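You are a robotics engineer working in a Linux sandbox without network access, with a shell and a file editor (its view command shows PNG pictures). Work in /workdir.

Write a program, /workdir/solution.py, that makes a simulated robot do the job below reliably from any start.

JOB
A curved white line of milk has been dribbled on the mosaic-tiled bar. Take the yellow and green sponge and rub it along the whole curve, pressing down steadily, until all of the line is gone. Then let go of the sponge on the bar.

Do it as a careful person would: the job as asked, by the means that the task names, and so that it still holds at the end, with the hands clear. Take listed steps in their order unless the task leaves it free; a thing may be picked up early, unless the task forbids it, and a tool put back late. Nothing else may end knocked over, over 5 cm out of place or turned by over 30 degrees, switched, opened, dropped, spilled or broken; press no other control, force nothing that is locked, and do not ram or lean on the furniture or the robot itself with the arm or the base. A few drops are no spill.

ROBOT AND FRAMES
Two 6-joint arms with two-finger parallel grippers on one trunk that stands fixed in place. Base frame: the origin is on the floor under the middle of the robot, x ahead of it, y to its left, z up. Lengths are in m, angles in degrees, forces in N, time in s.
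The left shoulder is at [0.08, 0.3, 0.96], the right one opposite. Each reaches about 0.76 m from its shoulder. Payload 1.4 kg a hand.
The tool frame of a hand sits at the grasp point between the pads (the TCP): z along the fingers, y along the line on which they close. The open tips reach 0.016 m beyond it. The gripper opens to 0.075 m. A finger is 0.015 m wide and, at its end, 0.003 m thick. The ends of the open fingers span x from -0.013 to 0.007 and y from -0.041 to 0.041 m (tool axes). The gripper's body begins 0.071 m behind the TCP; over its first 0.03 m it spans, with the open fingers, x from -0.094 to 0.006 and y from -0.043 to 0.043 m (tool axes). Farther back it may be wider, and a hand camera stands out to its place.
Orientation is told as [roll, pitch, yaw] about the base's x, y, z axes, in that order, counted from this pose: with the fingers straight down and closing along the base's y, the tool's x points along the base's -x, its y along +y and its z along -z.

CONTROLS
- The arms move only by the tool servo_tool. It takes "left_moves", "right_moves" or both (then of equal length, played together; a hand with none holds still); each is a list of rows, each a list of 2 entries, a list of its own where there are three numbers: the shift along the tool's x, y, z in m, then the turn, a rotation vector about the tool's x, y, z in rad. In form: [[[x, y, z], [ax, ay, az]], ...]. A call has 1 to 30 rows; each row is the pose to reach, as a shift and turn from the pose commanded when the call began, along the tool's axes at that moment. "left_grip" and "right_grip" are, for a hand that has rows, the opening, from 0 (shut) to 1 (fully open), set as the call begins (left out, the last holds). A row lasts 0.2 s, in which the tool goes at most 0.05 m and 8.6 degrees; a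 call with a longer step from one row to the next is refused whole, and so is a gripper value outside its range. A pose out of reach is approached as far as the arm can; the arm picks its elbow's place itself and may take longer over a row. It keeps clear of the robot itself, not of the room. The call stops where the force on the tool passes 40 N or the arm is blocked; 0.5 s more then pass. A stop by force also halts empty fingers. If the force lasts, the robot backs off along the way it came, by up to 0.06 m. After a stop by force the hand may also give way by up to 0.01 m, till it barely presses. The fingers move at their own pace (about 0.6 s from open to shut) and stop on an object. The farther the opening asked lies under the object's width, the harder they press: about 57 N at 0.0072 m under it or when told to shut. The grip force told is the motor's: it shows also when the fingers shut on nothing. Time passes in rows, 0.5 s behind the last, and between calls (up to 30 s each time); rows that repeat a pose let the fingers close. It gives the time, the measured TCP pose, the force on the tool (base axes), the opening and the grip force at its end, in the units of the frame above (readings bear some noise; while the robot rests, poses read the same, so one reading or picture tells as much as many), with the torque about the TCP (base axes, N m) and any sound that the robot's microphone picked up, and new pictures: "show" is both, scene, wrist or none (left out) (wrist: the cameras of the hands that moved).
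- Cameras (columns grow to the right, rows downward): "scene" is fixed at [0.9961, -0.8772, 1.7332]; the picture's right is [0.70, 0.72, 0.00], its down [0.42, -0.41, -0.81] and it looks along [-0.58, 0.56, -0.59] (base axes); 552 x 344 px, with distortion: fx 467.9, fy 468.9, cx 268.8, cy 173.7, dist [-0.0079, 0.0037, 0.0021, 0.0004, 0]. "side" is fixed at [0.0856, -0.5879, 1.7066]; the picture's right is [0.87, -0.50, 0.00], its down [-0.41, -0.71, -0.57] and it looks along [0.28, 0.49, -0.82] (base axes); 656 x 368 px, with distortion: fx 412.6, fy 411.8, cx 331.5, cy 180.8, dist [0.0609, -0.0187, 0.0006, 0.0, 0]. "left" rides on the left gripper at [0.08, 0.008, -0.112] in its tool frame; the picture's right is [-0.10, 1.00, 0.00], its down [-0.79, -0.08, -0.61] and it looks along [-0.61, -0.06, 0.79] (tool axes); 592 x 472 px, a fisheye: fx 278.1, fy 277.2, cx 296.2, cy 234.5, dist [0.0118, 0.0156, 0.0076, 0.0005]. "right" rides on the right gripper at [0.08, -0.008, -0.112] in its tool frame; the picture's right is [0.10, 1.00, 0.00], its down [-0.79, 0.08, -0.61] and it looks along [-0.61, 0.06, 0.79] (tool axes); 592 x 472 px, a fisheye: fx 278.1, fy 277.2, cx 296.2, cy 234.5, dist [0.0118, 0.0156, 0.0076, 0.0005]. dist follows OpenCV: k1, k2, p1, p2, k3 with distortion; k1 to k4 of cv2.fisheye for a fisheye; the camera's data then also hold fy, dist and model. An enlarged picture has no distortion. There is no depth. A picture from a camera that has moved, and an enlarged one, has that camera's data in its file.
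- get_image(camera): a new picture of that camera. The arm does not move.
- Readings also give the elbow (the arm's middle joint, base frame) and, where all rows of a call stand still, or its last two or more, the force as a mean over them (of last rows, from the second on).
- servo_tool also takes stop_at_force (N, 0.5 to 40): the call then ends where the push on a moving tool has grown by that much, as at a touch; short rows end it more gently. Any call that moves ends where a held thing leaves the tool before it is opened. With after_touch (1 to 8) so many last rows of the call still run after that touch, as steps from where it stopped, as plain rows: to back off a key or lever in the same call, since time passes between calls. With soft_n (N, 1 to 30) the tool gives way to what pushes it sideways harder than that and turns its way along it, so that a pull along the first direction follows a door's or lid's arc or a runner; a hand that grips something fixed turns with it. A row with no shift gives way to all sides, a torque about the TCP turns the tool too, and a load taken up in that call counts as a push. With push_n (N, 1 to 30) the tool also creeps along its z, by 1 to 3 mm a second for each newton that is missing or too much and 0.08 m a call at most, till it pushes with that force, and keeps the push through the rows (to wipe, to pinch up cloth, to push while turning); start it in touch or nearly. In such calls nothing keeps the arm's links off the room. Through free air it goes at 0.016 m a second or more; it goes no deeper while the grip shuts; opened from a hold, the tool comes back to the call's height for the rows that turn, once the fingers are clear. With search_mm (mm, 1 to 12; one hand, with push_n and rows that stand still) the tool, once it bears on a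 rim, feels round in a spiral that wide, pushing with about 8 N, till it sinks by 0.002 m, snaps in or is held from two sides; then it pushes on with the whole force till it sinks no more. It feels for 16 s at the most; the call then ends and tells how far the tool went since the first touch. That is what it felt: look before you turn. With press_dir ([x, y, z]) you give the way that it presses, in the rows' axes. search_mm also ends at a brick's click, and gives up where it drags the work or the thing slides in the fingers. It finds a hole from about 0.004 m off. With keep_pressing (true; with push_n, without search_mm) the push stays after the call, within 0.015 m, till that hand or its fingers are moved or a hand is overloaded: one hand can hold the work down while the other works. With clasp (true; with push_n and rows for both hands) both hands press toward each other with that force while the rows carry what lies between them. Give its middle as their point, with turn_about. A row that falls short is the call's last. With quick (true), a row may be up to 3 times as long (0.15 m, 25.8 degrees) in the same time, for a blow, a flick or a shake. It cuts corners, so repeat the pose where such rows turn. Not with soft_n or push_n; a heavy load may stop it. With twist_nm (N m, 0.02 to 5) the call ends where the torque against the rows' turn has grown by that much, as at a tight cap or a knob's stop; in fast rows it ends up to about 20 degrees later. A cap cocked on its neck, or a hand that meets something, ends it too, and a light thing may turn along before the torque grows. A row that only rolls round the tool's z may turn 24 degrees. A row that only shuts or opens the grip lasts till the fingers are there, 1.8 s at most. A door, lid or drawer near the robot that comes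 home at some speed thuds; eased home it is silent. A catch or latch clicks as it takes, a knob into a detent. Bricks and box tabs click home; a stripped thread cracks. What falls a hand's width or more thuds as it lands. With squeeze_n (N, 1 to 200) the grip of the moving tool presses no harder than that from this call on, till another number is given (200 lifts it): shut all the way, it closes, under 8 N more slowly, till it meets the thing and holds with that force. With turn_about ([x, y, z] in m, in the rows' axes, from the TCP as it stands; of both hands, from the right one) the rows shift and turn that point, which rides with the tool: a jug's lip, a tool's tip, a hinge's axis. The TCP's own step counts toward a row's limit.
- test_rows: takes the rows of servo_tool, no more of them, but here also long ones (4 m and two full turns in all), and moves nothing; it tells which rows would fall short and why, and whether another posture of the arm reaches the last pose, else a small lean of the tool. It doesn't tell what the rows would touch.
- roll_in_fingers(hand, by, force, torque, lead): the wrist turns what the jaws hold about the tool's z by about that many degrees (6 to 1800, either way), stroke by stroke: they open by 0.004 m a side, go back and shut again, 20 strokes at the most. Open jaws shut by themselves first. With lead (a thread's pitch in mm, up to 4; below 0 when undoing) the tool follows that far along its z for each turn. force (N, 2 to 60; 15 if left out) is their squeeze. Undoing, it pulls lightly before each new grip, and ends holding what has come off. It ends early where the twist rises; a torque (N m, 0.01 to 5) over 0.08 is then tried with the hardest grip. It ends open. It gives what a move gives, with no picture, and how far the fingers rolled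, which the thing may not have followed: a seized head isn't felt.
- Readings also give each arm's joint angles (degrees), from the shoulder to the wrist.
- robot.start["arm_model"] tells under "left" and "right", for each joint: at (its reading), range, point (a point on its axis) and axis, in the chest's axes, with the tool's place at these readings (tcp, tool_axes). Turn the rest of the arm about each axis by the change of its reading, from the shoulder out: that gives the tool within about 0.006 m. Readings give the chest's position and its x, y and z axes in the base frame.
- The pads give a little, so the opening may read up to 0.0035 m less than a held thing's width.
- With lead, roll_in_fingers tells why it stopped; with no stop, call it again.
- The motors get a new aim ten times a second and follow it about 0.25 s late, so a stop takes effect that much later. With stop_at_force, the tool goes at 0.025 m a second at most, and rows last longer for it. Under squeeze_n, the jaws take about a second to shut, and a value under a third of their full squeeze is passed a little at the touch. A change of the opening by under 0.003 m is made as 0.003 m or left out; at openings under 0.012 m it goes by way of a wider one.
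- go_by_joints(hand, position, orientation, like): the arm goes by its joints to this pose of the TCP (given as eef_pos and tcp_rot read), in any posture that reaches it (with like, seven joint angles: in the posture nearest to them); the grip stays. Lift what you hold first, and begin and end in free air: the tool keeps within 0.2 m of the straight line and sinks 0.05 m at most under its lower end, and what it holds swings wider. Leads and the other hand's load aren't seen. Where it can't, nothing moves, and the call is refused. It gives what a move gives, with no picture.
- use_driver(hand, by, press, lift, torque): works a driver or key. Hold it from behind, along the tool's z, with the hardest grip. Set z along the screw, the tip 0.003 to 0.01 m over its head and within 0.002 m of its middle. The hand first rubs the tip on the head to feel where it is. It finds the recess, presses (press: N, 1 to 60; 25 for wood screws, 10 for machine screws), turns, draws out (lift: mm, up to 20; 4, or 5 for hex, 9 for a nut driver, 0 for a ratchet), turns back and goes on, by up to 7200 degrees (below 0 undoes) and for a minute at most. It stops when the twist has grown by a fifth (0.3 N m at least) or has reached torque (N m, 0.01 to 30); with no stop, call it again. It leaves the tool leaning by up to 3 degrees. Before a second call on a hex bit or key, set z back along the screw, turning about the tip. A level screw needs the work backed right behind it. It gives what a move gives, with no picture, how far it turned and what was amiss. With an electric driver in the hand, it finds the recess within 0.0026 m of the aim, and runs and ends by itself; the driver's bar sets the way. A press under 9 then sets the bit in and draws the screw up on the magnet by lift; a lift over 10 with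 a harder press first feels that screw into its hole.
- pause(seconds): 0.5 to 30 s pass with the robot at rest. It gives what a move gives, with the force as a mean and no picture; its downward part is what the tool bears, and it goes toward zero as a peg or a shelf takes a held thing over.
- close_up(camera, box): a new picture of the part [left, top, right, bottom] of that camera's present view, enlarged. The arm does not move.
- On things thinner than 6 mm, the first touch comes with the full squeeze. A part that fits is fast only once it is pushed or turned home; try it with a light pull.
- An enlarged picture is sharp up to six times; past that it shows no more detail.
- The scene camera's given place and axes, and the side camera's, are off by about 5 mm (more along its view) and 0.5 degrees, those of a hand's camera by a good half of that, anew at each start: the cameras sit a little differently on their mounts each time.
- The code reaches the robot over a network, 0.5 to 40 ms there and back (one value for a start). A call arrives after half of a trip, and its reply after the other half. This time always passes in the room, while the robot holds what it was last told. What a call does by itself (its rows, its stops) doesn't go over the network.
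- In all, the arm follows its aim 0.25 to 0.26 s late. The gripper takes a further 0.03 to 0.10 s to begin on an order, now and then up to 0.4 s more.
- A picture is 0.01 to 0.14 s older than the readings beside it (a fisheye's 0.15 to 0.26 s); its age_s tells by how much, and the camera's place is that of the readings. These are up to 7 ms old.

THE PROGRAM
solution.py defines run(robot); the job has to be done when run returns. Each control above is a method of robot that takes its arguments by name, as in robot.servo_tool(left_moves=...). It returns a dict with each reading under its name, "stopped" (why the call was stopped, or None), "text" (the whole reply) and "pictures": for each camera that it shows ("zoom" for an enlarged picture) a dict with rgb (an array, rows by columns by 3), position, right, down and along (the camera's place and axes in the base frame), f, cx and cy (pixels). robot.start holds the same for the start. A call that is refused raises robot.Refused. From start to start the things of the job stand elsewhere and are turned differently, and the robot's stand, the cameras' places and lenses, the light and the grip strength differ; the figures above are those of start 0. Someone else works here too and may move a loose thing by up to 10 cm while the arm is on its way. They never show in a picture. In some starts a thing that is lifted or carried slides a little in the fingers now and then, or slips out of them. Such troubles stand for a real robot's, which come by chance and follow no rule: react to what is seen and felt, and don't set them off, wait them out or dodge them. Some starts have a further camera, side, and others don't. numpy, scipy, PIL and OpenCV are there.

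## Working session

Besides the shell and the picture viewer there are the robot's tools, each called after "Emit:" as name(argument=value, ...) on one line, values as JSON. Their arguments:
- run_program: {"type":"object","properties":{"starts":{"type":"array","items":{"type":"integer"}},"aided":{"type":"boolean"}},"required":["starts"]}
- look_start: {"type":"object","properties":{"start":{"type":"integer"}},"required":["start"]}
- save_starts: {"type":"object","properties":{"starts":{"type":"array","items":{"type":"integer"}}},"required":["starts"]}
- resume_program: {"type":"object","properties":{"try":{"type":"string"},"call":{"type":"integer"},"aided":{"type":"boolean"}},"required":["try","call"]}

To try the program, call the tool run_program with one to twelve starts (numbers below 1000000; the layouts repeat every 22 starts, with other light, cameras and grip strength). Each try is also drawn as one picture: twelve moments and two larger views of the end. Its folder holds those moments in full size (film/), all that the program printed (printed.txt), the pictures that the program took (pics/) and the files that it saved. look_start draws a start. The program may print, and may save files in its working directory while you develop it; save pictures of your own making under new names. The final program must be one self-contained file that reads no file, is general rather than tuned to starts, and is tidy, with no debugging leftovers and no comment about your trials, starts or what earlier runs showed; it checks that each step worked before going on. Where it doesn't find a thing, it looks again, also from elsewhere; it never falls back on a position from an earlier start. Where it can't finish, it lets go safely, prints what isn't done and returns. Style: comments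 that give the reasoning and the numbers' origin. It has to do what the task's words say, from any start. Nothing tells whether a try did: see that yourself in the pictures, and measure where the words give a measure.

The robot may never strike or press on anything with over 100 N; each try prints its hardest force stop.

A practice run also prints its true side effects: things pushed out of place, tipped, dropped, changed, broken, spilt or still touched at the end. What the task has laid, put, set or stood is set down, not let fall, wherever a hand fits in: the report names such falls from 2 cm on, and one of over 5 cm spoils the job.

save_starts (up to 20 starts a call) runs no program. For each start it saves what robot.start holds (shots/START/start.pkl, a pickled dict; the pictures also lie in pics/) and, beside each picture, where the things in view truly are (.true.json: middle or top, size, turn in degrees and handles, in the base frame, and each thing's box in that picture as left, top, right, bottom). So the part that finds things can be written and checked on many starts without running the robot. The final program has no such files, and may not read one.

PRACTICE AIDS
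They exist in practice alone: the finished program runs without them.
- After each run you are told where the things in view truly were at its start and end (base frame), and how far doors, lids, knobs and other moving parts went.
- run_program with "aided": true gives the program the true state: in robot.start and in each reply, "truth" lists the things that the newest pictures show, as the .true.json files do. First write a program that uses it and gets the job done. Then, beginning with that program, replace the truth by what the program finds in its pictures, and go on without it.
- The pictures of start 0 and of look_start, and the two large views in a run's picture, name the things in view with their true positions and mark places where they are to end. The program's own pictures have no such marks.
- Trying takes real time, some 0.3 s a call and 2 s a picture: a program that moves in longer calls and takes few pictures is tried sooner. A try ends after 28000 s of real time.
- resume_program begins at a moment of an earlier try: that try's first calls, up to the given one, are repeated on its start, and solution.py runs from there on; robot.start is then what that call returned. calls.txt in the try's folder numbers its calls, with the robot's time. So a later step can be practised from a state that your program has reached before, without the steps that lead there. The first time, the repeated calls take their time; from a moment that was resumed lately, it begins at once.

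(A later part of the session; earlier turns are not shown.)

```bash
cd /workdir && cat src/c_see.py src/c_things.py
```

```text
# ---------------------------------------------------------------- cameras

class View:
    """A picture together with its camera."""

    def __init__(self, picture):
        self.rgb = picture["rgb"]
        self.position = np.array(picture["position"], float)
        self.axes = np.array([picture[key] for key in ("right", "down", "along")], float)
        self.focal = np.array([picture["f"], picture.get("fy", picture["f"])])
        self.centre = np.array([picture["cx"], picture["cy"]])
        self.dist = np.array(picture.get("dist", np.zeros(5)), float)
        self.fisheye = picture.get("model") == "fisheye"
        self.free = np.ones(self.rgb.shape[:2], np.uint8)    # pixels that show the room
        if self.fisheye:
            self.free &= self.rgb.max(axis=2) > 0
            rows, columns = np.indices(self.free.shape)
            self.free &= np.hypot(columns - self.centre[0], rows - self.centre[1]) < 1.1 * self.focal[0]

    def project(self, points):
        x, y, z = np.moveaxis((points - self.position) @ self.axes.T, -1, 0)
        k = self.dist
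        if self.fisheye:
            radius = np.hypot(x, y) + 1e-12
            angle = np.arctan2(radius, z)
            scale = angle * np.polyval([k[3], k[2], k[1], k[0], 1], angle ** 2) / radius
            plane = [x * scale, y * scale]
        else:
            x, y = x / np.maximum(z, 1e-3), y / np.maximum(z, 1e-3)
            r2 = np.minimum(x * x + y * y, 2)    # the polynomial folds back far outside the picture
            scale = np.polyval([k[4], k[1], k[0], 1], r2)
            plane = [x * scale + 2 * k[2] * x * y + k[3] * (r2 + 2 * x * x),
                     y * scale + 2 * k[3] * x * y + k[2] * (r2 + 2 * y * y)]
        return np.stack(plane, axis=-1) * self.focal + self.centre

    def rays(self, pixels):
        """Unit rays of a fisheye's pixels in the base frame."""
        plane = (pixels - self.centre) / self.focal
        radius = np.linalg.norm(plane, axis=1, keepdims=True) + 1e-12
        angle = radius
        for _ in range(6):
            angle = radius / np.polyval(np.append(self.dist[3::-1], 1), angle ** 2)
        return np.hstack([plane / radius * np.sin(angle), np.cos(angle)]) @ self.axes

    def corrected(self, tilt, rise, pivot):
        """The same picture with its camera turned about a point and raised."""
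        view = copy.copy(self)
        view.axes = self.axes @ tilt.T
        view.position = pivot + tilt @ (self.position - pivot) + rise * UP
        return view

    def finger_edges(self, position, axes, width):
        """For each finger, how sharp an edge shows if it is sought MOUNT_ERRORS beside its
        due place. Its face towards the camera lies at x = 0.007; 0.03 m behind the TCP it
        is 0.014 m thick and tapers by 0.42."""
        z, error = np.meshgrid(np.linspace(-0.045, -0.015, 30), MOUNT_ERRORS, indexing="ij")
        sharpness = []
        for side in (-1, 1):
            y = side * (width / 2 + 0.014 - 0.42 * (z + 0.03)) + error
            pixels = self.project(position + np.dstack([np.full_like(z, 0.007), y, z]) @ axes.T)
            strip = np.log(cv2.remap(self.rgb, pixels.astype(np.float32), None, cv2.INTER_LINEAR) + 15.0)
            slope = np.linalg.norm(ndimage.gaussian_filter1d(strip, 3, axis=1, order=1), axis=2)
            sharpness.append(np.sqrt(slope).mean(axis=0))    # the root favours unbroken edges
        return np.array(sharpness)

    def hide_hand(self, position, axes, width):
        """Mask out the fingers and the gripper's body (data sheet, grown by 4 mm)."""
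        half = width / 2
        parts = [[(x, s * y, z) for x, y, z in [(0.011, half - 0.004, 0.02), (0.011, half + 0.008, 0.02),
                                                (-0.017, half - 0.004, 0.02), (0.011, half + 0.03, -0.05),
                                                (0.011, half - 0.004, -0.071), (-0.06, half - 0.004, -0.05)]]
                 for s in (-1, 1)]
        parts.append([(x, y, z) for x in (-0.094, 0.011) for y in (-0.06, 0.06) for z in (-0.065, -0.2)])
        for corners in map(np.array, parts):
            # Straight edges bend in a fisheye, so they are projected point by point.
            edges = np.linspace(corners[:, None], corners[None], 6).reshape(-1, 3)
            outline = cv2.convexHull(self.project(position + edges @ axes.T).astype(np.int32))
            cv2.fillConvexPoly(self.free, outline, 0)


class Map:
    """What a view shows of a level plane, redrawn as a square seen from above."""

    def __init__(self, view, z, middle, half, cell):
        self.view, self.z, self.cell = view, z, cell
        self.origin = np.array(middle[:2]) - half
        steps = np.arange(int(2 * half / cell)) * cell
        self.xy = np.stack(np.meshgrid(steps, steps), axis=-1) + self.origin
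        pixels = view.project(np.dstack([self.xy, np.full(self.xy.shape[:2], z)])).astype(np.float32)
        self.rgb = cv2.remap(view.rgb, pixels, None, cv2.INTER_LINEAR,
                             borderMode=cv2.BORDER_REPLICATE).astype(np.float32)
        self.seen = cv2.remap(view.free, pixels, None, cv2.INTER_NEAREST) > 0

    def blur(self, image, metres):
        return cv2.GaussianBlur(image.astype(np.float32), (0, 0), metres / self.cell)

    def morph(self, image, operation, metres):
        size = 2 * int(round(metres / self.cell / 2)) + 1
        disc = cv2.getStructuringElement(cv2.MORPH_ELLIPSE, (size, size))
        if image.dtype == bool:
            return cv2.morphologyEx(image.astype(np.uint8), operation, disc) > 0
        return cv2.morphologyEx(image, operation, disc)

    def patches(self, mask, smallest, largest=np.inf):
        """The mask's connected parts whose area (m^2) lies between the bounds."""
        labels, _ = ndimage.label(mask)
        areas = np.bincount(labels.ravel()) * self.cell ** 2
        return [labels == i for i in range(1, len(areas)) if smallest <= areas[i] <= largest]

    def cells(self, xy):
        return (np.asarray(xy) - self.origin) / self.cell

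    def distance(self, points):
        """Each cell's distance (m) from the nearest of the points."""
        empty = np.ones(self.seen.shape, bool)
        columns, rows = np.clip(self.cells(points).round().astype(int), 0, len(empty) - 1).T
        empty[rows, columns] = False
        return ndimage.distance_transform_edt(empty) * self.cell


def colour_ratios(rgb):
    """log(green / red) and log(green / blue): colour without brightness."""
    red, green, blue = np.moveaxis(np.log(cv2.GaussianBlur(rgb.astype(np.float32), (0, 0), 1) + 5), -1, 0)
    return green - red, green - blue


def is_tiled(rgb):
    """The mosaic is dark grey; floor, chairs, mats and sponge are coloured, the rug is light."""
    over_red, over_blue = colour_ratios(rgb)
    grey = (np.abs(over_red) < 0.2) & (np.abs(over_blue) < 0.3) & (rgb.min(axis=2) < 170)
    return ndimage.minimum_filter(grey, 7)


def edge_tilt(view, mask):
    """The turn that puts a hand camera right, by the edges in the mask, or None. The
    tile joints and most other edges in the room run along the base's axes, so the plane
    through the camera and an edge must contain one of the three."""
    grey = np.log(cv2.GaussianBlur(view.rgb.mean(axis=2).astype(np.float32), (0, 0), 0.9) + 15)
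    gx, gy = cv2.Scharr(grey, -1, 1, 0) / 32, cv2.Scharr(grey, -1, 0, 1) / 32
    xx, xy, yy = (cv2.GaussianBlur(product, (0, 0), 2) for product in (gx * gx, gx * gy, gy * gy))
    strength = np.hypot(xx - yy, 2 * xy)
    rows, columns = np.nonzero((strength > 0.75 * (xx + yy)) & (strength > 0.007 ** 2) & mask
                               & (cv2.erode(view.free, np.ones((9, 9), np.uint8), borderValue=0) > 0))
    if len(rows) < 1500:
        return None
    across = 0.5 * np.arctan2(2 * xy, xx - yy)[rows, columns]
    pixels, step = np.column_stack([columns, rows]), np.column_stack([-np.sin(across), np.cos(across)])
    normals = np.cross(view.rays(pixels - step / 2), view.rays(pixels + step / 2))
    normals /= np.linalg.norm(normals, axis=1, keepdims=True)
    # An edge seen end on fits its axis whatever its direction in the picture.
    lever = np.sqrt(np.maximum(1 - view.rays(pixels) ** 2, 0.1))
    tilt, each = np.eye(3), np.arange(len(rows))
    # The tolerance shrinks from the readings' worst error to the edges' own scatter.
    for tolerance in np.radians(np.geomspace(7, 1.2, 30)):
        turned = normals @ tilt.T
        family = np.abs(turned / lever).argmin(axis=1)
        miss = turned[each, family] / lever[each, family]
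        slope = np.cross(turned, np.eye(3)[family]) / lever[each, family, None]
        weighted = slope * np.exp(-0.5 * (miss / tolerance) ** 2)[:, None]
        tilt = turn(-1.5 * np.linalg.solve(weighted.T @ slope + np.eye(3), weighted.T @ miss)) @ tilt
    return tilt if Rotation.from_matrix(tilt).magnitude() < np.radians(12) else None


def grid_fit(view):
    """Refine a nearly level view until the joints lie on a grid of the tiles' pitch.
    Returns the joints' coherence (0 to 1), the extra turn and the camera's extra height."""
    height = view.position[2] - BAR_Z
    # The room shows best above the fingers, about 0.3 rad over the picture's middle.
    ray = view.axes[2] - 0.3 * view.axes[1]
    middle = view.position + ray * height / max(-ray[2], 0.5)
    plane = Map(view, BAR_Z, middle, np.clip(1.5 * height, 0.15, 0.3), 0.001)
    grey = plane.blur(np.log(plane.rgb.mean(axis=2) + 15), 0.0015)
    usable = plane.morph(plane.seen, cv2.MORPH_ERODE, 0.008) & is_tiled(plane.rgb)
    families = []
    for axis in (0, 1):
        # Joints are bright ridges; the cap keeps a few strong edges from outvoting them.
        ridge = -cv2.Sobel(grey, -1, 2 - 2 * axis, 2 * axis) / 4
        crest = usable & (ridge > 0.003) & (ridge == ndimage.maximum_filter1d(ridge, 9, axis=1 - axis))
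        rays = np.column_stack([plane.xy[crest] - view.position[:2], np.full(crest.sum(), -height)])
        families.append((rays, np.minimum(ridge[crest], 0.015)))

    def coherence(change):
        """change: a turn in degrees and a rise in units of 2 mm."""
        tilt, total = turn(np.radians(change[:3])), 0
        for axis, (rays, weights) in enumerate(families):
            turned = rays @ tilt.T
            place = turned[:, axis] / -turned[:, 2] * (height + 0.002 * change[3])
            # The 3 keeps less than 0.2 m of joints, which would fit any grid, from counting.
            total += abs(weights @ np.exp(2j * np.pi * place / TILE)) / (weights.sum() + 3)
        return total / 2

    def cost(change):
        # The first guess is good to a degree or two, the height readings to a centimetre.
        return -np.log(coherence(change) + 1e-3) + np.sum((change / [8, 8, 8, 25]) ** 2)

    start = min((np.array([0, 0, 0, rise]) for rise in np.arange(-10, 10.1, 0.5)), key=cost)
    best = optimize.minimize(cost, start, method="Nelder-Mead", options=dict(
        initial_simplex=np.vstack([start, start + 0.5 * np.eye(4)]), xatol=0.02, fatol=1e-4)).x
    return coherence(best), turn(np.radians(best[:3])), 0.002 * best[3]


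# ---------------------------------------------------------------- finding things

def pad_patches(plane):
    """Candidates for the sponge's green pad. Olive mats lack its excess over red, turquoise
    plates that over blue. Both ratios are 0.4 from above, but sheen halves them at a slant
    and the cameras' colour cast adds up to 0.08, so several levels are tried."""
    greenness = np.minimum(*colour_ratios(plane.rgb))
    for level in (0.06, 0.1, 0.15, 0.21):
        green = plane.morph((greenness > level) & plane.seen, cv2.MORPH_CLOSE, 0.005)
        green = plane.morph(green, cv2.MORPH_OPEN, 0.008)
        yield from map(ndimage.binary_fill_holes, plane.patches(green, 0.45 * SPONGE.prod(), 2.5 * SPONGE.prod()))


def near_pad(plane, reach):
    """Cells within `reach` of the pad's deep green."""
    green = plane.morph(np.minimum(*colour_ratios(plane.rgb)) > 0.24, cv2.MORPH_OPEN, 0.006)
    return plane.morph(green & plane.seen, cv2.MORPH_DILATE, 2 * reach)


def find_sponge(view, middle, half, by_size=False):
    """(middle of the top, yaw of the long side) of the sponge lying green side up, or
    None. From close by, its known size tells its distance better than the bar's plane."""
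    plane = Map(view, SPONGE_TOP, middle, half, max(0.001, half / 200))
    clear = plane.morph(plane.seen, cv2.MORPH_ERODE, 0.004)
    foot, height = view.position[:2], view.position[2] - SPONGE_TOP
    angles = np.radians(np.arange(0, 360, 10))
    extent = np.abs(np.column_stack([np.cos(angles), np.sin(angles)])) @ (SPONGE / 2 - CORNER) + CORNER

    def gaps(guess, outline):
        """How far each point lies outside the pad's silhouette for a guess (x, y, yaw,
        scale): the rounded top plus the lower rim, which seems shifted to the camera.
        The divisor undoes the map's stretching of edges that are seen at a slant."""
        normals = np.column_stack([np.cos(angles + guess[2]), np.sin(angles + guess[2])])
        top = normals @ (guess[:2] - foot) + guess[3] * extent
        support = np.maximum(top, top * height / (height + PAD))
        return (((outline - foot) @ normals.T - support) / np.hypot(1, support / height)).max(axis=1)

    found = []
    for patch in pad_patches(plane):
        outline = plane.xy[patch & ~ndimage.binary_erosion(patch) & clear]
        if len(outline) * plane.cell < SPONGE.sum():     # less than half of the rim shows
            continue
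        fit = min((optimize.least_squares(gaps, [*plane.xy[patch].mean(axis=0), yaw, 1], args=(outline,),
                                          loss="cauchy", f_scale=0.001, x_scale=[1, 1, 25, 25])
                   for yaw in np.radians([0, 45, 90, 135])), key=lambda result: result.cost)
        scatter = np.percentile(np.abs(fit.fun), 75)
        debug("sponge fit", fit.x, scatter)
        if scatter < 0.003 and abs(fit.x[3] - 1) < 0.2:
            found.append((scatter + 0.01 * abs(fit.x[3] - 1), fit.x))
    if not found:
        return None
    x, y, yaw, scale = min(found, key=lambda item: item[0])[1]
    top = np.array([x, y, SPONGE_TOP])
    return (view.position + (top - view.position) / scale if by_size else top), yaw


def white_patches(plane):
    """Mask of what looks like milk: colourless, brighter than its surroundings, narrower
    than 0.06 m and sharply outlined. Glare fades out softly, joints are too thin, and
    white things below the bar show against the reddish floor."""
    white = plane.morph(plane.blur(plane.rgb.min(axis=2), 0.001), cv2.MORPH_OPEN, 0.009)
    over = white - plane.morph(white, cv2.MORPH_OPEN, 0.06)
    step = plane.morph(white, cv2.MORPH_GRADIENT, 0.008)
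    over_red, over_blue = colour_ratios(plane.rgb)
    colourless = np.maximum(np.abs(over_red), np.abs(over_blue)) < 0.16
    near_floor = plane.morph((over_red < -0.25) & plane.seen, cv2.MORPH_DILATE, 0.016)
    inside = plane.morph(plane.seen, cv2.MORPH_ERODE, 0.006)
    mask = np.zeros(white.shape, bool)
    # Sheen lifts the ground unevenly, so every level is tried for an outline.
    for level in range(90, 250, 10):
        for patch in plane.patches((white > level) & (over > 10) & plane.seen, 1.2e-4, 0.02):
            rim = patch & ~ndimage.binary_erosion(patch)
            contrast = np.median(over[patch])
            if (contrast > 25 and inside[rim].mean() > 0.7 and colourless[patch].mean() > 0.7
                    and near_floor[rim].mean() < 0.15 and np.percentile(step[rim], 15) > max(0.55 * contrast, 20)):
                mask |= patch
    return mask


def agreed_milk(views):
    """Points of the milk, or None. Only what lies on the bar falls on the same place
    in different views; white arm links, furniture below and highlights do not."""
    planes = [Map(view, MAT_Z, *WORK_AREA, 0.002) for view in views]
    plane, masks = planes[0], [white_patches(plane) for plane in planes]
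    # The cameras disagree by up to 0.015 m; the same growth joins stray drops to the line.
    votes = sum(plane.morph(mask, cv2.MORPH_DILATE, 0.03).astype(int) for mask in masks)
    white = np.sum(masks, axis=0)
    regions = plane.patches(votes >= 2, 0.003)
    if not regions:
        return None
    return plane.xy[max(regions, key=lambda region: white[region].sum()) & (white > 0)]


def milk_near(view, rough, within):
    """Points of the white patches that lie around the points `rough`, or None."""
    plane = Map(view, MAT_Z, rough.mean(axis=0), np.ptp(rough, axis=0).max() / 2 + within + 0.06, 0.0015)
    close = plane.distance(rough) < within
    patches = [patch for patch in plane.patches(white_patches(plane), 1e-4) if close[patch].any()]
    return plane.xy[np.any(patches, axis=0)] if patches else None


def mat_outline(views, milk):
    """Convex outline of the olive placemat under the milk, or None if there is none.
    Glare bleaches parts of it, but other parts in each view."""
    points = []
    for view in views:
        plane = Map(view, MAT_Z, milk.mean(axis=0), 0.4, 0.003)
        over_red, over_blue = colour_ratios(plane.rgb)
        # The sponge's shaded side looks olive too, and a yellow tile must not bridge to anything.
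        olive = (np.abs(over_red - 0.03) < 0.14) & (over_blue > 0.27) & plane.seen & ~near_pad(plane, 0.05)
        olive = plane.morph(olive, cv2.MORPH_OPEN, 1.3 * TILE)
        close = plane.distance(milk) < 0.03
        points += [plane.xy[patch] for patch in plane.patches(olive, 0.004) if close[patch].any()]
    return cv2.convexHull(np.vstack(points).astype(np.float32)) if points else None


def depth_inside(outline, point):
    return cv2.pointPolygonTest(outline, (float(point[0]), float(point[1])), True)


def milk_left(view, milk, mat):
    """Points of what is left around the wiped line. Even a thin film has a sharp rim,
    which a band-pass of a few mm brings out while it ignores the mat's sheen."""
    plane = Map(view, MAT_Z, milk.mean(axis=0), np.ptp(milk, axis=0).max() / 2 + 0.08, 0.001)
    distance = plane.distance(milk)
    region = distance < 0.006
    if mat is not None:
        inside = cv2.fillConvexPoly(np.zeros(region.shape, np.uint8), plane.cells(mat).astype(np.int32), 1)
        region |= plane.morph(inside > 0, cv2.MORPH_ERODE, 0.04) & (distance < 0.06)
    white = plane.rgb.min(axis=2)
    rim = plane.blur(white, 0.0015) - plane.blur(white, 0.004)
    region &= plane.morph(plane.seen, cv2.MORPH_ERODE, 0.016) & ~near_pad(plane, 0.012)
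    debug("rim", np.percentile(rim[region], [50, 99, 99.9, 100]), (region & (distance < 0.002)).sum() / (distance < 0.002).sum())
    specks = plane.patches((rim > 6) & region, 1.2e-5)
    return plane.xy[np.any(specks, axis=0)] if specks else None


def centre_line(points):
    """Evenly spaced points from end to end of a curved band, run out 0.015 m past both
    ends so that the sponge passes right over them."""
    points = np.unique(np.round(points / 0.004), axis=0) * 0.004
    gaps = np.linalg.norm(points[:, None] - points, axis=2)
    # Long hops cost extra, so ways follow the band and only jump the gaps between drops.
    graph = gaps * np.where(gaps < 0.01, 1, 1 + gaps / 0.05)
    end = csgraph.dijkstra(graph, indices=0).argmax()
    along = csgraph.dijkstra(graph, indices=end)
    slices = (along / 0.015).astype(int)
    knots = np.array([points[slices == i].mean(axis=0) for i in np.unique(slices)])
    if len(knots) < 3:       # a lone speck: rub across it
        knots = points.mean(axis=0) + np.outer([-1, 0, 1], [0, 0.01])
    knots[1:-1] = (knots[:-2] + 2 * knots[1:-1] + knots[2:]) / 4
    ends = [tip + 0.015 * (tip - inner) / np.linalg.norm(tip - inner)
            for tip, inner in ((knots[0], knots[2]), (knots[-1], knots[-3]))]
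    knots = np.vstack([ends[0], knots, ends[1]])
    length = np.append(0, np.cumsum(np.linalg.norm(np.diff(knots, axis=0), axis=1)))
    steps = np.linspace(0, length[-1], int(length[-1] / 0.006) + 2)
    return np.column_stack([np.interp(steps, length, column) for column in knots.T])
```

```bash
cd /workdir && cat src/d_arm.py src/z_debug.py
```

```text
# ---------------------------------------------------------------- arms

class Arm:
    """One arm. Poses are (position, axes). Rows count from the commanded pose, which
    the robot does not report, so it is tracked here."""

    def __init__(self, robot, side):
        self.robot, self.side = robot, side
        self.tilt, self.rise = np.eye(3), 0.0    # true pose less read pose, from the tiles
        self.note(robot.start)
        self.command = self.read
        self.finger_edges = View(robot.start["pictures"][side]).finger_edges(*self.read, self.width)

    def note(self, reply):
        angles = reply[f"{self.side}_tcp_rot"]
        self.read = (np.array(reply[f"{self.side}_eef_pos"]),
                     Rotation.from_euler("xyz", angles, degrees=True).as_matrix() @ FINGERS_DOWN)
        self.force = np.array(reply[f"{self.side}_ft_force"])
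        self.width = reply[f"{self.side}_grip_width"]

    @property
    def pose(self):
        """Best knowledge of where the tool truly is."""
        return self.read[0] + self.rise * UP, self.tilt @ self.read[1]

    def as_read(self, position, axes):
        return position - self.rise * UP, self.tilt.T @ axes

    def play(self, poses, grip=None, **options):
        """Command one row per pose; True if the call ran to its end."""
        origin, axes = self.command
        options[f"{self.side}_moves"] = [
            [(axes.T @ (p - origin)).tolist(), Rotation.from_matrix(axes.T @ a).as_rotvec().tolist()]
            for p, a in poses]
        if grip is not None:
            options[f"{self.side}_grip"] = grip
        reply = self.robot.servo_tool(**options)
        self.note(reply)
        short = re.search(r"out of reach.*?row (\d+)", reply["text"])
        if short or reply["stopped"]: debug("incomplete", self.side, reply["stopped"], short and short.string[short.start():].split("\n")[0], reply[f"{self.side}_joint angles"])
        if reply["stopped"]:     # the robot then takes the measured pose for its command
            self.command = self.read
        elif short:
            # The call ended at that row. In free air the readings tell how much of it was
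            # reached; a pressing tool rests 0.04 m or more from its command.
            row = poses[int(short[1]) - 1]
            self.command = row if np.linalg.norm(row[0] - self.read[0]) > 0.03 else self.read
        else:
            self.command = poses[-1]
        return not (short or reply["stopped"])

    def follow(self, poses, speed):
        """Run through closely spaced poses at `speed` (m/s). A row lasts 0.2 s and may
        turn 8.6 degrees; 0.12 rad stays under that. A call takes 30 rows."""
        poses = [self.command] + list(poses)
        places = np.array([p for p, _ in poses])
        turns = Rotation.from_matrix([a for _, a in poses])
        cost = np.maximum(np.linalg.norm(np.diff(places, axis=0), axis=1) / (0.2 * speed),
                          (turns[:-1].inv() * turns[1:]).magnitude() / 0.12)
        clock = np.append(0, np.cumsum(cost + 1e-6))
        ticks = np.linspace(0, clock[-1], int(np.ceil(clock[-1])) + 1)[1:]
        rows = list(zip(np.transpose([np.interp(ticks, clock, c) for c in places.T]),
                        Slerp(clock, turns)(ticks).as_matrix()))
        return all(self.play(rows[i:i + 30]) for i in range(0, len(rows), 30))

    def command_for(self, position, axes, force=np.zeros(3), drop=TIP_DROP):
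        """The command for a true pose, with `force` acting `drop` below the TCP."""
        position, axes = self.as_read(position, axes)
        position = pulled_in(self.side, position, axes)
        return loaded(self.side, position, axes, force, drop) if force.any() else (position, axes)

    def move(self, position, axes, speed=0.15, force=np.zeros(3)):
        """Go to a true pose: through free air, or with `force` acting on the fingertips."""
        return self.follow(route(self.side, self.command, self.command_for(position, axes, force)), speed)

    def nudge(self, position, axes, speed=0.05):
        """A short move that also makes up for how far the tool now rests off its command."""
        position, axes = self.as_read(position, axes)
        goal = self.command[0] + position - self.read[0], axes @ self.read[1].T @ self.command[1]
        return self.follow(route(self.side, self.command, goal), speed)

    def can_reach(self, position, axes):
        return reachable(self.side, *self.as_read(position, axes))

    def set_grip(self, opening, **options):
        self.play([self.command] * 2, grip=opening, **options)

    def settle(self):
        """The soft joints creep a few mm after a call; this reads them at rest."""
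        self.note(self.robot.pause(seconds=0.5))

    def picture(self):
        """The hand camera's view at rest, in read coordinates, with the hand masked out."""
        self.settle()
        view = View(self.robot.get_image(camera=self.side)["pictures"][self.side])
        # The camera may sit 0.003 m aside, half of the play between the jaws and the sponge.
        # The fingers show by how much; the backgrounds of many pictures average out.
        self.finger_edges += view.finger_edges(*self.read, self.width)
        view.position -= MOUNT_ERRORS[self.finger_edges.argmax(axis=1)].mean() * self.read[1][:, 1]
        view.hide_hand(*self.read, self.width)
        return view

    def look(self):
        """A view that is levelled on the room and the tiles; this also renews what is
        known of the tool's true tilt and height."""
        view, tcp = self.picture(), self.read[0]

        def refine(tilt, rise):
            trial = view.corrected(tilt, rise, tcp)
            coherence, extra, higher = grid_fit(trial)
            tilt = extra @ tilt
            return coherence, tilt, trial.position[2] + higher - view.corrected(tilt, 0, tcp).position[2]

        # A chair's slanted back can mislead the room's edges, a small patch of tiles
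        # their own, and the last tilt changes with the posture: the grid picks the best.
        guesses = [edge_tilt(view, True), edge_tilt(view, is_tiled(view.rgb)), self.tilt]
        fits = [refine(guess, self.rise) for guess in guesses if guess is not None]
        coherence, tilt, rise = refine(*max(fits, key=lambda fit: fit[0])[1:])
        if coherence > 0.25:     # chance alone gives about 0.1
            self.tilt, self.rise = tilt, rise
        debug("raw", tcp, self.tilt, self.rise, view=view, raw=True)
        debug("look", self.side, Rotation.from_matrix(self.tilt).as_rotvec(degrees=True), self.rise, coherence, MOUNT_ERRORS[self.finger_edges.argmax(axis=1)], view=view.corrected(self.tilt, self.rise, tcp))
        return view.corrected(self.tilt, self.rise, tcp)

    def park(self):
        """Up on its own side, with the bar's near half in view above the fingers."""
        position, axes = self.pose
        if position[2] < 1.0:    # may start beside the bar and below its top
            self.move(at(position, 1.0), axes)
        outward = np.sign(TURRET[self.side][1])
        return self.move(np.array([0.33, 0.3 * outward, 1.15]), attitude(-0.3 * outward, 0.68))

    def look_at(self, point, height=0.2, swing=0.0):
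        """Look as steeply as the arm can, which shows the least glare. The point comes
        0.25 rad past the fingers' lean, in the middle of the picture's free part."""
        yaw = bearing(self.side, point) + swing
        for lean in np.radians(np.arange(15, 50, 3)):
            axes = attitude(yaw, lean)
            camera = at(point, BAR_Z + height) - height * np.tan(lean + 0.25) * heading(yaw)
            if self.can_reach(camera - axes @ CAMERA, axes):
                break
        self.move(camera - axes @ CAMERA, axes)
        return self.look()




import pickle
_LOG=[]
def debug(tag,*a,view=None,raw=False):
    _LOG.append((tag,a,None if view is None else dict(view.__dict__)))
    if not raw:
        with np.printoptions(precision=4,suppress=True,linewidth=200), open('debug.txt','a') as f:
            print(len(_LOG)-1,tag,*[np.round(x,4) if isinstance(x,float) else x for x in a],file=f)
_run=run
def run(robot):
    try: _run(robot)
    finally:
        for c in ('scene','side'):
            if c in robot.start.get('pictures',{}):
                try:
                    v=View(robot.get_image(camera=c)['pictures'][c]); debug('end '+c,view=v)
                except Exception as e: print(e)
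        pickle.dump(_LOG,open('log.pkl','wb'))
```

```bash
cd /workdir && head -c 29000 src/e_job.py
```

```text
# ---------------------------------------------------------------- the job

def hand_pose(middle, z, yaw, lean):
    """The tool pose that has the held sponge's middle over a point. Leaning fingers bite
    ahead of the TCP; a steep lean means a far line, where a grip further back adds reach."""
    ahead = np.interp(lean, LEANS[[0, -1]], [0.004, 0.014])
    return at(middle, z) - ahead * heading(yaw), attitude(yaw, lean)


def tip_pose(point, yaw, lean):
    axes = attitude(yaw, lean)
    return point - TIP * axes[:, 2], axes


def backed_off(position, axes, height=HOVER):
    """Back along the fingers until the tool is that much higher."""
    return position + axes[:, 2] * height / axes[2, 2], axes


class Job:
    def __init__(self, robot):
        self.robot = robot
        self.arms = [Arm(robot, side) for side in ("right", "left")]
        self.wiper, self.holder = self.arms
        self.overview = {}       # each arm's view from its parking place
        self.rough = None        # points of the milk, good to about 0.015 m
        self.mat = None          # outline of the placemat as the wiper sees it
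        self.pinned = None       # the holder's pose while it holds the mat
        self.lean = None         # of the fingers in the sponge, while it is held
        self.grip_height = None  # of the TCP over the held sponge's underside
        self.rest = None         # where the sponge is put down: (middle, yaw)

    # ------------------------------------------------------------ looking

    def fixed_views(self):
        return [View(self.robot.get_image(camera=name)["pictures"][name])
                for name in ("scene", "side") if name in self.robot.start["pictures"]]

    def survey(self):
        """Find the milk and the sponge roughly, and share out the work between the hands."""
        for arm in self.arms:
            arm.park()
        self.overview = {arm: arm.look() for arm in self.arms}
        # The parked arms may hide the bar from a fixed camera that saw it at the start.
        views = list(self.overview.values()) + [
            View(picture) for name, picture in self.robot.start["pictures"].items() if name in ("scene", "side")]
        self.rough = agreed_milk(views)
        for arm in self.arms:
            if self.rough is None:
                views.append(arm.look_at(WORK_AREA[0], height=0.28))
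                arm.park()
                self.rough = agreed_milk(views)
        if self.rough is None:
            raise Unfinished("no milk was found")
        sponge = self.search_sponge(views)
        self.wiper, self.holder = sorted(
            self.arms, key=lambda arm: np.linalg.norm(sponge[0] - TURRET[arm.side]))
        return sponge

    def search_sponge(self, views=()):
        """The sponge from the given views, else from new ones from several places."""
        def all_views():
            yield from views
            self.wiper.park()
            yield self.wiper.look()
            yield from self.fixed_views()
            for arm in [self.wiper] if self.pinned else self.arms:
                for place in ((0.62, 0.3), (0.42, 0.3), (0.55, 0.0)):
                    yield arm.look_at(np.array(place) * [1, np.sign(TURRET[arm.side][1])], height=0.25)
                arm.park()

        for view in all_views():
            sponge = find_sponge(view, *WORK_AREA)
            if sponge is not None:
                return sponge
        raise Unfinished("the sponge was not found lying flat on the bar")

    def see_milk(self, arm):
        """The milk and the mat's outline from close by, in this arm's own coordinates."""
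        for height, swing, within in ((0.2, 0, 0.03), (0.24, 0.35, 0.13), (0.26, -0.35, 0.13)):
            view = arm.look_at(self.rough.mean(axis=0), height, swing)
            milk = milk_near(view, self.rough, within)
            # The rough outline is blown up by the cameras' disagreement, about 0.02 m.
            if milk is not None and np.ptp(milk, axis=0).max() > np.ptp(self.rough, axis=0).max() - 0.035:
                debug("milk", arm.side, milk.mean(axis=0), np.ptp(milk, axis=0), np.ptp(self.rough, axis=0))
                self.rough = milk
                break
        return self.rough, mat_outline([view, self.overview[arm]], self.rough)

    # ------------------------------------------------------------ the sponge

    def in_reach(self, position, axes, spare=0.0):
        """Can the wiper come down to this pose from above, even if it lay `spare` farther?"""
        position = position + spare * heading(bearing(self.wiper.side, position))
        return all(self.wiper.can_reach(*pose) for pose in (
            (position, axes), (position + CARRY * UP, axes), backed_off(position, axes)))

    def wiping_lean(self, line):
        """The least lean of the fingers with which the sponge reaches the whole line."""
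        yaw = bearing(self.wiper.side, line.mean(axis=0))
        return next((lean for lean in LEANS if all(
            self.in_reach(*hand_pose(point, GRIP_Z, yaw, lean)) for point in line)), LEANS[-1])

    def plan_grip(self, top, yaw, least_lean):
        """(yaw, lean) of a grip across the sponge's short side with the fingers closing
        level, or None. The lean is kept for wiping, so the sponge stays flat."""
        away = bearing(self.wiper.side, top)
        way = away + skew(yaw - away)
        return next(((way, lean) for lean in LEANS[LEANS >= least_lean]
                     if self.in_reach(*hand_pose(top, GRIP_Z, way, lean), spare=0.01)), None)

    def settle_over(self, sponge, aim):
        """Hover over the pose aim(top, yaw) and correct by sight until the sponge lies as
        expected; it may have been moved meanwhile. Returns (the sponge as last seen or
        None, the pose or None). The descent is thus measured from the hand itself."""
        arm, pose = self.wiper, aim(*sponge)
        for attempt in range(5):
            hover = backed_off(*pose)
            near = attempt and np.linalg.norm(hover[0] - arm.pose[0]) < 0.02
            (arm.nudge if near else arm.move)(*hover)
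            expected, sponge = sponge, find_sponge(arm.look(), sponge[0], 0.2, by_size=True)
            if sponge is None:
                break
            pose = aim(*sponge)
            miss = pose[1].T @ (backed_off(*pose)[0] - arm.pose[0])
            twist = Rotation.from_matrix(pose[1].T @ arm.pose[1]).magnitude()
            debug("hover", sponge, miss, np.degrees(twist))
            # The jaws clear the sponge by 0.0075 m a side; the descent mends the rest.
            if abs(miss[1]) < 0.004 and np.linalg.norm(miss) < 0.012 and twist < 0.06:
                return sponge, pose
            if np.linalg.norm(sponge[0] - expected[0]) > 0.04 or not self.in_reach(*pose):
                break
        return sponge, None

    def slide_sponge(self, sponge, least_lean):
        """Far out, the wrist can only grip a sponge that points at the robot. So two
        fingertips are pressed into its top to turn it that way and, if need be, to draw
        it closer. They sit just beyond its middle: much nearer, friction rolls it over."""
        arm = self.wiper
        away = bearing(arm.side, sponge[0])
        crosswise = skew(sponge[1] - away)

        def tips(top):
            return top + 0.004 * heading(away) - 0.003 * UP

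        # The hand swings evenly about its bearing, where it reaches farthest.
        plans = [(twist, lean) for twist in crosswise * np.array([0.9, 0.6, 0.3, 0]) for lean in LEANS]
        twist, lean = next(((twist, lean) for twist, lean in plans if self.in_reach(
            *tip_pose(tips(sponge[0]), away + twist / 2, lean), spare=0.01)), (0, LEANS[-1]))
        sponge, pose = self.settle_over(sponge, lambda top, _: tip_pose(tips(top), away + twist / 2, lean))
        if pose is not None:
            (top, yaw), inward = sponge, -heading(away)
            needed = next((way for way in np.arange(0, 0.15, 0.01)
                           if self.plan_grip(top + (way - 0.01) * inward, yaw - twist, least_lean)), 0.15)
            # The bar surely reaches as near as the mat or the milk that lie on it.
            near_edge = (self.rough if self.mat is None else self.mat)[..., 0].min()
            way = np.clip((top[0] - near_edge - SPONGE[0] / 2) / -inward[0], 0, needed)
            debug("slide", top, np.degrees([crosswise, twist, lean]), needed, way)
            arm.set_grip(0.45)
            arm.nudge(*backed_off(*pose, 0.012))
            arm.nudge(*pose)
            debug("sliding", pose[0], arm.pose[0], arm.force)
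            # The hand rests a little off its command, and will keep doing so.
            offset = arm.command[0] - arm.read[0]
            for share, pull in ((0.5, 0), (-0.5, 0), (-0.5, way)):
                position, axes = tip_pose(tips(top) + pull * inward + offset, away + share * twist, lean)
                arm.move(position, axes, 0.04, SLIDE_FORCE * (UP - FRICTION * np.sign(pull) * inward))
                debug("sliding", position - offset, arm.pose[0], arm.force, view=arm.picture())
            arm.move(position, axes, speed=0.05)
            arm.move(*backed_off(position, axes), speed=0.05)
            arm.set_grip(1)
            sponge = find_sponge(arm.look(), top + way * inward, 0.2, by_size=True)
            debug("slid", sponge)
        return sponge

    def straddle(self, position, axes):
        """Lower the open fingers beside the sponge until they feel the bar, then raise
        them to gripping height. False if they land on the sponge instead."""
        arm = self.wiper
        # A tip that comes down on the rim flips the sponge, so the hand is centred first.
        for _ in range(5):
            arm.nudge(*backed_off(position, axes, 0.03))
            debug("centred", (arm.pose[0] - position) @ axes[:, 1])
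            if abs((arm.pose[0] - position) @ axes[:, 1]) < 0.001:
                break
        arm.nudge(position, axes)
        debug("centred low", (arm.pose[0] - position) @ axes[:, 1], arm.pose[0] - position)
        # The picture gives the height to about 0.008 m; another 0.01 m makes a light touch.
        (free, level), height = arm.command, arm.read[0][2]
        arm.follow([(free - (TIP_GAP + 0.018) * UP, level)], 0.04)
        arm.settle()
        debug("touch", position, arm.pose[0] - position, arm.force)
        # On the foam they would stop 0.025 m higher than on the bar.
        if arm.pose[0][2] > position[2] - TIP_GAP + 0.013:
            arm.move(*backed_off(position, axes), speed=0.05)
            return False
        arm.rise = BAR_Z + TIP_DROP - arm.read[0][2]
        # From where the hand hung free, and then by what the joints' friction has held back.
        goal = free + (arm.read[0][2] + TIP_GAP - height) * UP
        for _ in range(4):
            arm.follow([(goal, level)], 0.04)
            arm.settle()
            debug("gap", GRIP_Z - arm.pose[0][2])
            if abs(GRIP_Z - arm.pose[0][2]) < 0.002:
                break
            goal = goal + 0.8 * (GRIP_Z - arm.pose[0][2]) * UP
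        return True

    def holds_sponge(self):
        """Under SQUEEZE the foam gives to about 0.04 m; its rim alone, to under 0.01 m."""
        return self.lean is not None and 0.02 < self.wiper.width < 0.055

    def take_sponge(self, sponge, least_lean):
        arm = self.wiper
        for _ in range(8):
            sponge = sponge or self.search_sponge()
            grip = self.plan_grip(*sponge, least_lean)
            if grip is None:
                sponge = self.slide_sponge(sponge, least_lean)
                continue
            way, lean = grip
            sponge, pose = self.settle_over(
                sponge, lambda top, yaw: hand_pose(top, top[2] + GRIP_Z - SPONGE_TOP, way + skew(yaw - way), lean))
            if pose is None or not self.straddle(*pose):
                continue
            debug("down", arm.pose[0], np.degrees(grip), arm.force, view=arm.picture())
            arm.set_grip(0, squeeze_n=SQUEEZE)
            self.lean, self.grip_height = lean, arm.pose[0][2] - BAR_Z
            self.rest = self.rest or (self.resting_place(sponge[0][:2]), way)
            arm.move(arm.pose[0] + CARRY * UP, pose[1], speed=0.05)
            debug("lifted", arm.width, self.grip_height, view=arm.picture())
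            if self.holds_sponge():
                return
            self.let_go()
            sponge = None
        raise Unfinished("the sponge could not be gripped")

    def resting_place(self, found):
        """Where the sponge was found, which may be at the bar's very edge, so up to 0.04 m
        closer to the milk as long as it stays on the bare tiles."""
        inward = self.rough.mean(axis=0) - found
        places = found + np.outer([0.04, 0.03, 0.02, 0.01], inward / np.linalg.norm(inward))
        return next((place for place in places
                     if self.mat is None or depth_inside(self.mat, place) < -0.07), found)

    def carry_to(self, middle, yaw):
        self.wiper.move(*hand_pose(middle, MAT_Z + self.grip_height + CARRY, yaw, self.lean), speed=0.1)
        return self.holds_sponge()

    def let_go(self):
        """Open the fingers and draw them back, out of the sponge's sides."""
        arm = self.wiper
        arm.set_grip(1)
        self.lean = None
        arm.move(*backed_off(*arm.pose), speed=0.05)

    def put_down(self):
        """Set the sponge on the tiles and only then open the fingers. One that is
        already sliding out is set down on the spot."""
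        arm, (middle, yaw) = self.wiper, self.rest
        if not self.in_reach(*hand_pose(middle, GRIP_Z, yaw, self.lean)):
            yaw = bearing(arm.side, middle)
        if self.holds_sponge() and self.carry_to(middle, yaw):
            # 0.004 m too deep, which the foam takes up, leaves no gap for it to fall.
            down = hand_pose(middle, BAR_Z + self.grip_height - 0.004, yaw, self.lean)
            arm.move(*down, speed=0.04)
            arm.nudge(*down)
            debug("set down", arm.pose[0] - down[0], arm.force)
        self.let_go()

    # ------------------------------------------------------------ the mat

    def pin_pose(self, milk, mat):
        """Where the free hand's open fingertips hold the mat best. In line with the strokes,
        their drag cannot turn it; 0.17 m away, the two hands clear each other."""
        side, line = self.holder.side, centre_line(milk)
        chord = (line[-1] - line[0]) / np.linalg.norm(line[-1] - line[0])
        spots = line.mean(axis=0) + np.mgrid[-0.3:0.31:0.01, -0.3:0.31:0.01].reshape(2, -1).T
        gap = np.linalg.norm(spots[:, None] - line, axis=2).min(axis=1)
        lever = np.abs((spots - line.mean(axis=0)) @ [-chord[1], chord[0]])
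        own_side = (spots[:, 1] - line[:, 1].mean()) * TURRET[side][1] > 0
        order = np.argsort(lever + 0.3 * gap + 5 * np.maximum(0.17 - gap, 0))
        for spot in spots[order][(own_side & (gap > 0.13))[order]]:
            if depth_inside(mat, spot) > 0.045:      # room for both fingertips
                for lean in np.radians([10, 20, 30]):
                    touch, axes = at(spot, MAT_Z + TIP_DROP), attitude(bearing(side, spot), lean)
                    if self.holder.can_reach(touch, axes) and self.holder.can_reach(touch + HOVER * UP, axes):
                        return touch, axes
        raise Unfinished("there is no place to hold the placemat")

    def pin_mat(self, milk, mat):
        """Hold the mat down: loose, it slides with the sponge and shakes the milk apart."""
        arm = self.holder
        touch, axes = self.pinned = self.pin_pose(milk, mat)
        arm.move(touch + HOVER * UP, axes)
        arm.move(touch, axes, speed=0.04)
        for _ in range(4):
            arm.move(touch, axes, 0.04, PIN_FORCE * UP)
            arm.settle()
            # A mat lower than thought takes that much from the spring's travel.
            miss = arm.pose[0][2] - touch[2]
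            debug("pin", touch, arm.pose[0], arm.force, arm.command[0] - arm.read[0], cv2.boundingRect((mat * 1000).astype(np.int32)))
            if abs(miss) < 0.003 and arm.force[2] > 0.5 * PIN_FORCE:
                return
            touch = touch + np.clip(miss - 0.002, -0.015, 0.005) * UP
        if arm.force[2] < 0.3 * PIN_FORCE:
            raise Unfinished("the placemat could not be held down")

    def unpin_mat(self):
        if self.pinned:
            (position, axes), self.pinned = self.pinned, None
            self.holder.move(position, axes, speed=0.05)
            self.holder.move(position + HOVER * UP, axes, speed=0.05)

    # ------------------------------------------------------------ wiping

    def rub(self, line):
        """Stroke to and fro along the line without lifting, until done or the sponge is lost.
        The soft arm is the spring: its command lies 0.03 to 0.06 m below the mat, so the
        force hardly changes with the few mm by which the height is uncertain."""
        arm = self.wiper
        yaw = bearing(arm.side, line.mean(axis=0))
        tangent = np.gradient(ndimage.gaussian_filter1d(line, 2, axis=0, mode="nearest"), axis=0)
        tangent /= np.linalg.norm(tangent, axis=1, keepdims=True)

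        def pose(point):
            # Pressed, the foam gives about 0.005 m.
            return hand_pose(point, MAT_Z + self.grip_height - 0.005, yaw, self.lean)

        def pressing(point, way=np.zeros(2)):
            return arm.command_for(*pose(point), RUB_FORCE * at(-FRICTION * way, 1), self.grip_height)

        if not self.carry_to(line[0], yaw):
            return
        arm.follow([arm.command_for(*pose(line[0])), pressing(line[0])], 0.04)
        debug("pressed", arm.pose[0] - pose(line[0])[0], arm.force)
        # What the model of the give misses differs with the way of the stroke, so each way
        # learns a correction of its own from the readings, twice a stroke.
        trims, stops = np.zeros((2, 2)), 0
        for stroke, half in np.ndindex(len(LANES), 2):
            way, trim = (-1) ** stroke, trims[stroke % 2]
            points = line + LANES[stroke] * tangent[:, ::-1] * [-1, 1]
            part = np.array_split(np.arange(len(line))[::way], 2)[half]
            done = arm.follow([pressing(points[i] + trim, way * tangent[i]) for i in part], 0.045)
            miss = arm.command_for(*pose(points[part[-1]]))[0] - arm.read[0]
            debug("stroke", arm.command_for(*pose(points[part[-1]])), way * tangent[part[-1]], arm.command, arm.read, arm.force, arm.width, done, raw=True)
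            debug("err", -miss * 1000, trim * 1000, arm.force, arm.width, done)
            if done:
                trim += 0.6 * np.clip(miss[:2], -0.015, 0.015)
            # Far out the arm trails its command so much that it may once pass for blocked.
            stops += not done
            if stops > 2 or not self.holds_sponge():
                break
        debug("rubbed", done, arm.width, view=arm.picture())
        # The drag is eased off before the weight, or the sponge would flick as it comes free.
        here = (arm.pose[0] - pose((0, 0))[0])[:2]
        arm.follow(([pressing(here)] if done else []) + [arm.command_for(*pose(here))], 0.05)
        self.carry_to(here, yaw)

    def secure_milk(self):
        """Pin the mat and return the milk as the wiper sees it."""
        for _ in range(3):
            before, mat = self.see_milk(self.holder)
            if mat is None:
                self.holder.park()
            else:
                self.pin_mat(before, mat)
            milk, self.mat = self.see_milk(self.wiper)
            # The two arms disagree by up to 0.025 m; more means that the mat was moved.
            if np.linalg.norm(milk.mean(axis=0) - before.mean(axis=0)) < 0.045:
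                return milk
            self.stand_back()
        raise Unfinished("the milk could not be located")

    def work(self):
        sponge = self.survey()
        milk = left = self.secure_milk()
        for _ in range(5):
            line = centre_line(left)
            # Start, and so also end, at the end far from the holding hand.
            if (line[0, 1] - line[-1, 1]) * TURRET[self.holder.side][1] > 0:
                line = line[::-1]
            debug("line", line[::5], np.degrees(self.wiping_lean(line)))
            self.take_sponge(sponge, self.wiping_lean(line))
            self.rub(line)
            self.put_down()
            sponge = find_sponge(self.wiper.look(), self.wiper.pose[0], 0.2, by_size=True)
            debug("rests", sponge, self.rest)
            sponge = sponge or self.search_sponge()
            if np.linalg.norm(sponge[0][:2] - self.rest[0]) > 0.05:
                continue         # lost on the way, where it may hide milk: start over
            debug("inspect", milk, self.mat, raw=True)
            left = milk_left(self.wiper.look_at(milk.mean(axis=0)), milk, self.mat)
            debug("left", None if left is None else (len(left), left.mean(axis=0)))
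            if left is None:
                return
        raise Unfinished("some milk may be left")

    def stand_back(self):
        if self.lean is not None:
            self.put_down()
        self.unpin_mat()
        for arm in self.arms:
            arm.park()


def run(robot):
    job = Job(robot)
    for step in (job.work, job.stand_back):
        try:
            step()
        except (Unfinished, robot.Refused) as trouble:
            print(f"Not done: {trouble}")
    debug("second", view=job.holder.look_at(job.rough.mean(axis=0))); job.holder.park()
```

```bash
cd /workdir && tail -c +29001 src/e_job.py
```

```text
(no output)
```

```bash
cd /workdir && ls runs | tail -30; for f in t17.py t18.py t19.py t20.py sumr.py ends.py ed.py; do echo "--- $f"; cat $f; done; ls shots | head -50; ls shots/0 shots/0/pics
```

```text
016_start13
016_start16
017_start1
017_start13
017_start16
018_start13
019_start44
019_start45
019_start46
019_start47
019_start48
019_start49
019_start50
019_start51
019_start52
019_start53
019_start54
020_start53
021_start50
021_start55
021_start56
021_start57
021_start58
021_start59
021_start60
021_start61
021_start62
021_start63
021_start64
021_start65
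--- t17.py
from off import *
L=log('019_start53'); v=mk(L[92][2])
print(find_sponge(v,np.array([.61,-.121]),.2,True))
pl=Map(v,SPONGE_TOP,np.array([.61,-.121]),.1,.0005)
g=np.minimum(*colour_ratios(pl.rgb)); r,b=colour_ratios(pl.rgb)
ims=[pl.rgb*1.3]+[np.dstack([x*600+60]*3) for x in (g,r,b)]
for run in ('019_start50','019_start51'):
    L=log(run); looks=[(a,mk(v)) for t,a,v in L if t=='look' and a[0]=='left']
    m=[a for t,a,v in L if t=='milk'][0][1]
    for a,v in looks[:2]:
        pl=Map(v,MAT_Z,m,.4,.003); r,b=colour_ratios(pl.rgb)
        ol=pl.morph((np.abs(r-.03)<.14)&(b>.27)&pl.seen,cv2.MORPH_OPEN,1.3*TILE)
        ims.append(over(pl,ol))
show(ims,4,390)
--- t18.py
from off import *
import glob
S.debug=lambda *a,**k:None
for run in sorted(glob.glob('runs/01[4679]*')):
    L=log(run[5:]); ms=[i for i,(t,a,v) in enumerate(L) if t=='milk']; out=[]
    for i in ms:
        side=L[i][1][0]; v=mk(L[i-1][2]); ov=[mk(v) for t,a,v in L if t=='look' and a[0]==side][0]
        milk=milk_near(v,L[i][1][1][None]+np.array([[0,0],[0,.05],[0,-.05],[.02,0]]),.05)
        m=mat_outline([v,ov],milk)
        pl=Map(v,MAT_Z,milk.mean(0),.1,.001); g=pl.morph(np.minimum(*colour_ratios(pl.rgb)),cv2.MORPH_OPEN,.006)
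        out.append((side,cv2.boundingRect((m*1000).astype(np.int32))[2:],round(float(g[(pl.distance(milk)<.03)&pl.seen].max()),2)))
    print(run,out)
L=log('019_start53'); print(find_sponge(mk(L[92][2]),np.array([.61,-.121]),.2,True))
--- t19.py
from off import *
import glob,json,os
S.debug=lambda *a,**k:None
print('no side:',[s for s in range(40) if 'side' not in pickle.load(open(f'shots/{s}/start.pkl','rb'))['pictures']])
for run in sorted(glob.glob('runs/019*')+glob.glob('runs/021*')):
    st=int(run.split('start')[1]); L=log(run[5:])
    f=glob.glob(f'shots/{st%22}/pics/*.true.json')
    tr=None
    for x in f:
        j=json.load(open(x)); j=j if isinstance(j,list) else j.get('things',j)
        for t in (j if isinstance(j,list) else [dict(name=k,**v) for k,v in j.items()]):
            if 'sponge' in t['name']: tr=np.array([v for k,v in t.items() if isinstance(v,list) and len(v)==3][0])
    h=[a[0][0] for t,a,v in L if t=='hover']
    ov=[mk(v) for t,a,v in L if t=='look'][:2]; sv=start_views(run[5:])
    full=agreed_milk(ov+sv); no=agreed_milk(ov+sv[:1]); only=agreed_milk(ov)
    d=lambda m: None if m is None else ((m.mean(0)-full.mean(0))*1000).round().tolist()+(np.ptp(m,axis=0)*1000).round().tolist()
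    print(st,len(sv),((h[0]-tr)[:2]*1000).round() if h and tr is not None else None,'noside',d(no),'hands',d(only),[find_sponge(v,*WORK_AREA) is not None for v in ov+sv])
--- t20.py
from off import *
import glob
S.debug=lambda *a,**k:None
rows=[]
for run in sorted(glob.glob('runs/01[479]*')+glob.glob('runs/021*')):
    L=log(run[5:]); last=None; out=[]; mat=None
    for t,a,v in L:
        if t=='look': last=v
        if t=='milk' and a[0]=='right':
            pl=Map(mk(last),MAT_Z,a[1]+[.07,0],.03,.001); r,b=colour_ratios(pl.rgb); mat=np.round([np.median(r),np.median(b)],2)
        if t=='hover':
            vw=mk(last); pl=Map(vw,a[0][0][2],a[0][0],.022,.001); r,b=colour_ratios(pl.rgb)
            out.append(np.round([np.percentile(r,10),np.percentile(b,10)],2).tolist())
    print(run[5:],'mat',mat,'pad',[[round(x,2) for x in o] for o in (out[:1]+out[-1:])])
--- sumr.py
from off import *
import sys,glob,re
for run in sorted(glob.glob('runs/'+sys.argv[1]+'_*'),key=lambda r:int(r.split('start')[1])):
    try: L=log(run[5:])
    except Exception as e: print(run,e); continue
    g=lambda t:[a for tag,a,v in L if tag==t]
    err=np.array([a[0] for a in g('err')]).reshape(-1,3)
    fz=[a[2][2] for a in g('err')]
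    st=int(run.split('start')[1])
    print(f"{st}({st%22})",'side' if any(t=='end side' for t,a,v in L) else '----','coh%.2f'%min([a[3] for a in g('look')]),
      'pin',[round(float(a[2][2])) for a in g('pin')],'slides',len(g('slide')),'hov',len(g('hover')),'lat',[round(a[0]*1000,1) for a in g('centred low')],
      'lean',[int(round(a[1][1])) for a in g('down')],'w/h',[(round(a[0]*1000),round(a[1]*1000)) for a in g('lifted')],'w_end',[round(a[1]*1000) for a in g('rubbed')],
      'n',len(err),'maxerr',np.abs(err).max(0).round() if len(err) else None,'fz',(round(min(fz),1),round(max(fz),1)) if fz else None,'inc',len(g('incomplete')),
      'rests',[a[0] is not None for a in g('rests')],'rim',[round(float(a[0][3]),1) for a in g('rim')],open(run+'/printed.txt').read().strip()[-200:])
--- ends.py
from off import *
import sys
ims=[]
for run in sys.argv[1:]:
    L=log(run); tags=[t for t,a,v in L]
    def pic(i,crop=None):
        im=L[i][2]['rgb'].copy(); cv2.putText(im,f'{run} {i} {tags[i]}',(60,20),0,.7,(255,255,0),2); return im
    row=[]
    for t in ('lifted','rubbed'):
        row.append(pic(len(tags)-1-tags[::-1].index(t)) if t in tags else np.zeros((9,9,3)))
    if 'inspect' in tags:
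        k=len(tags)-1-tags[::-1].index('inspect'); milk=L[k][1][0]
        for i in [i for i in range(k,len(L)) if tags[i] in('look',)][:2]:
            pl=Map(mk(L[i][2]),MAT_Z,milk.mean(0),.16,.0008); row.append(pl.rgb*1.3)
    while len(row)<4: row.append(np.zeros((9,9,3)))
    ims+=row
show(ims,4,380)
--- ed.py
def sub(path, old, new, count=1):
    s=open(path).read()
    assert old in s, (path, old)
    open(path,'w').write(s.replace(old,new,count))
def between(path, a, b, new):
    s=open(path).read()
    i=s.index(a); j=s.index(b,i) if b else len(s)
    open(path,'w').write(s[:i]+new+s[j:])
0
1
10
11
12
13
14
15
16
17
18
19
2
20
21
22
23
24
25
26
27
28
29
3
30
31
32
33
34
35
36
37
38
39
4
5
6
7
8
9
shots/0:
pics
start.pkl

shots/0/pics:
000_left.json
000_left.png
000_left.true.json
000_right.json
000_right.png
000_right.true.json
000_scene.json
000_scene.png
000_scene.true.json
000_side.json
000_side.png
000_side.true.json
```

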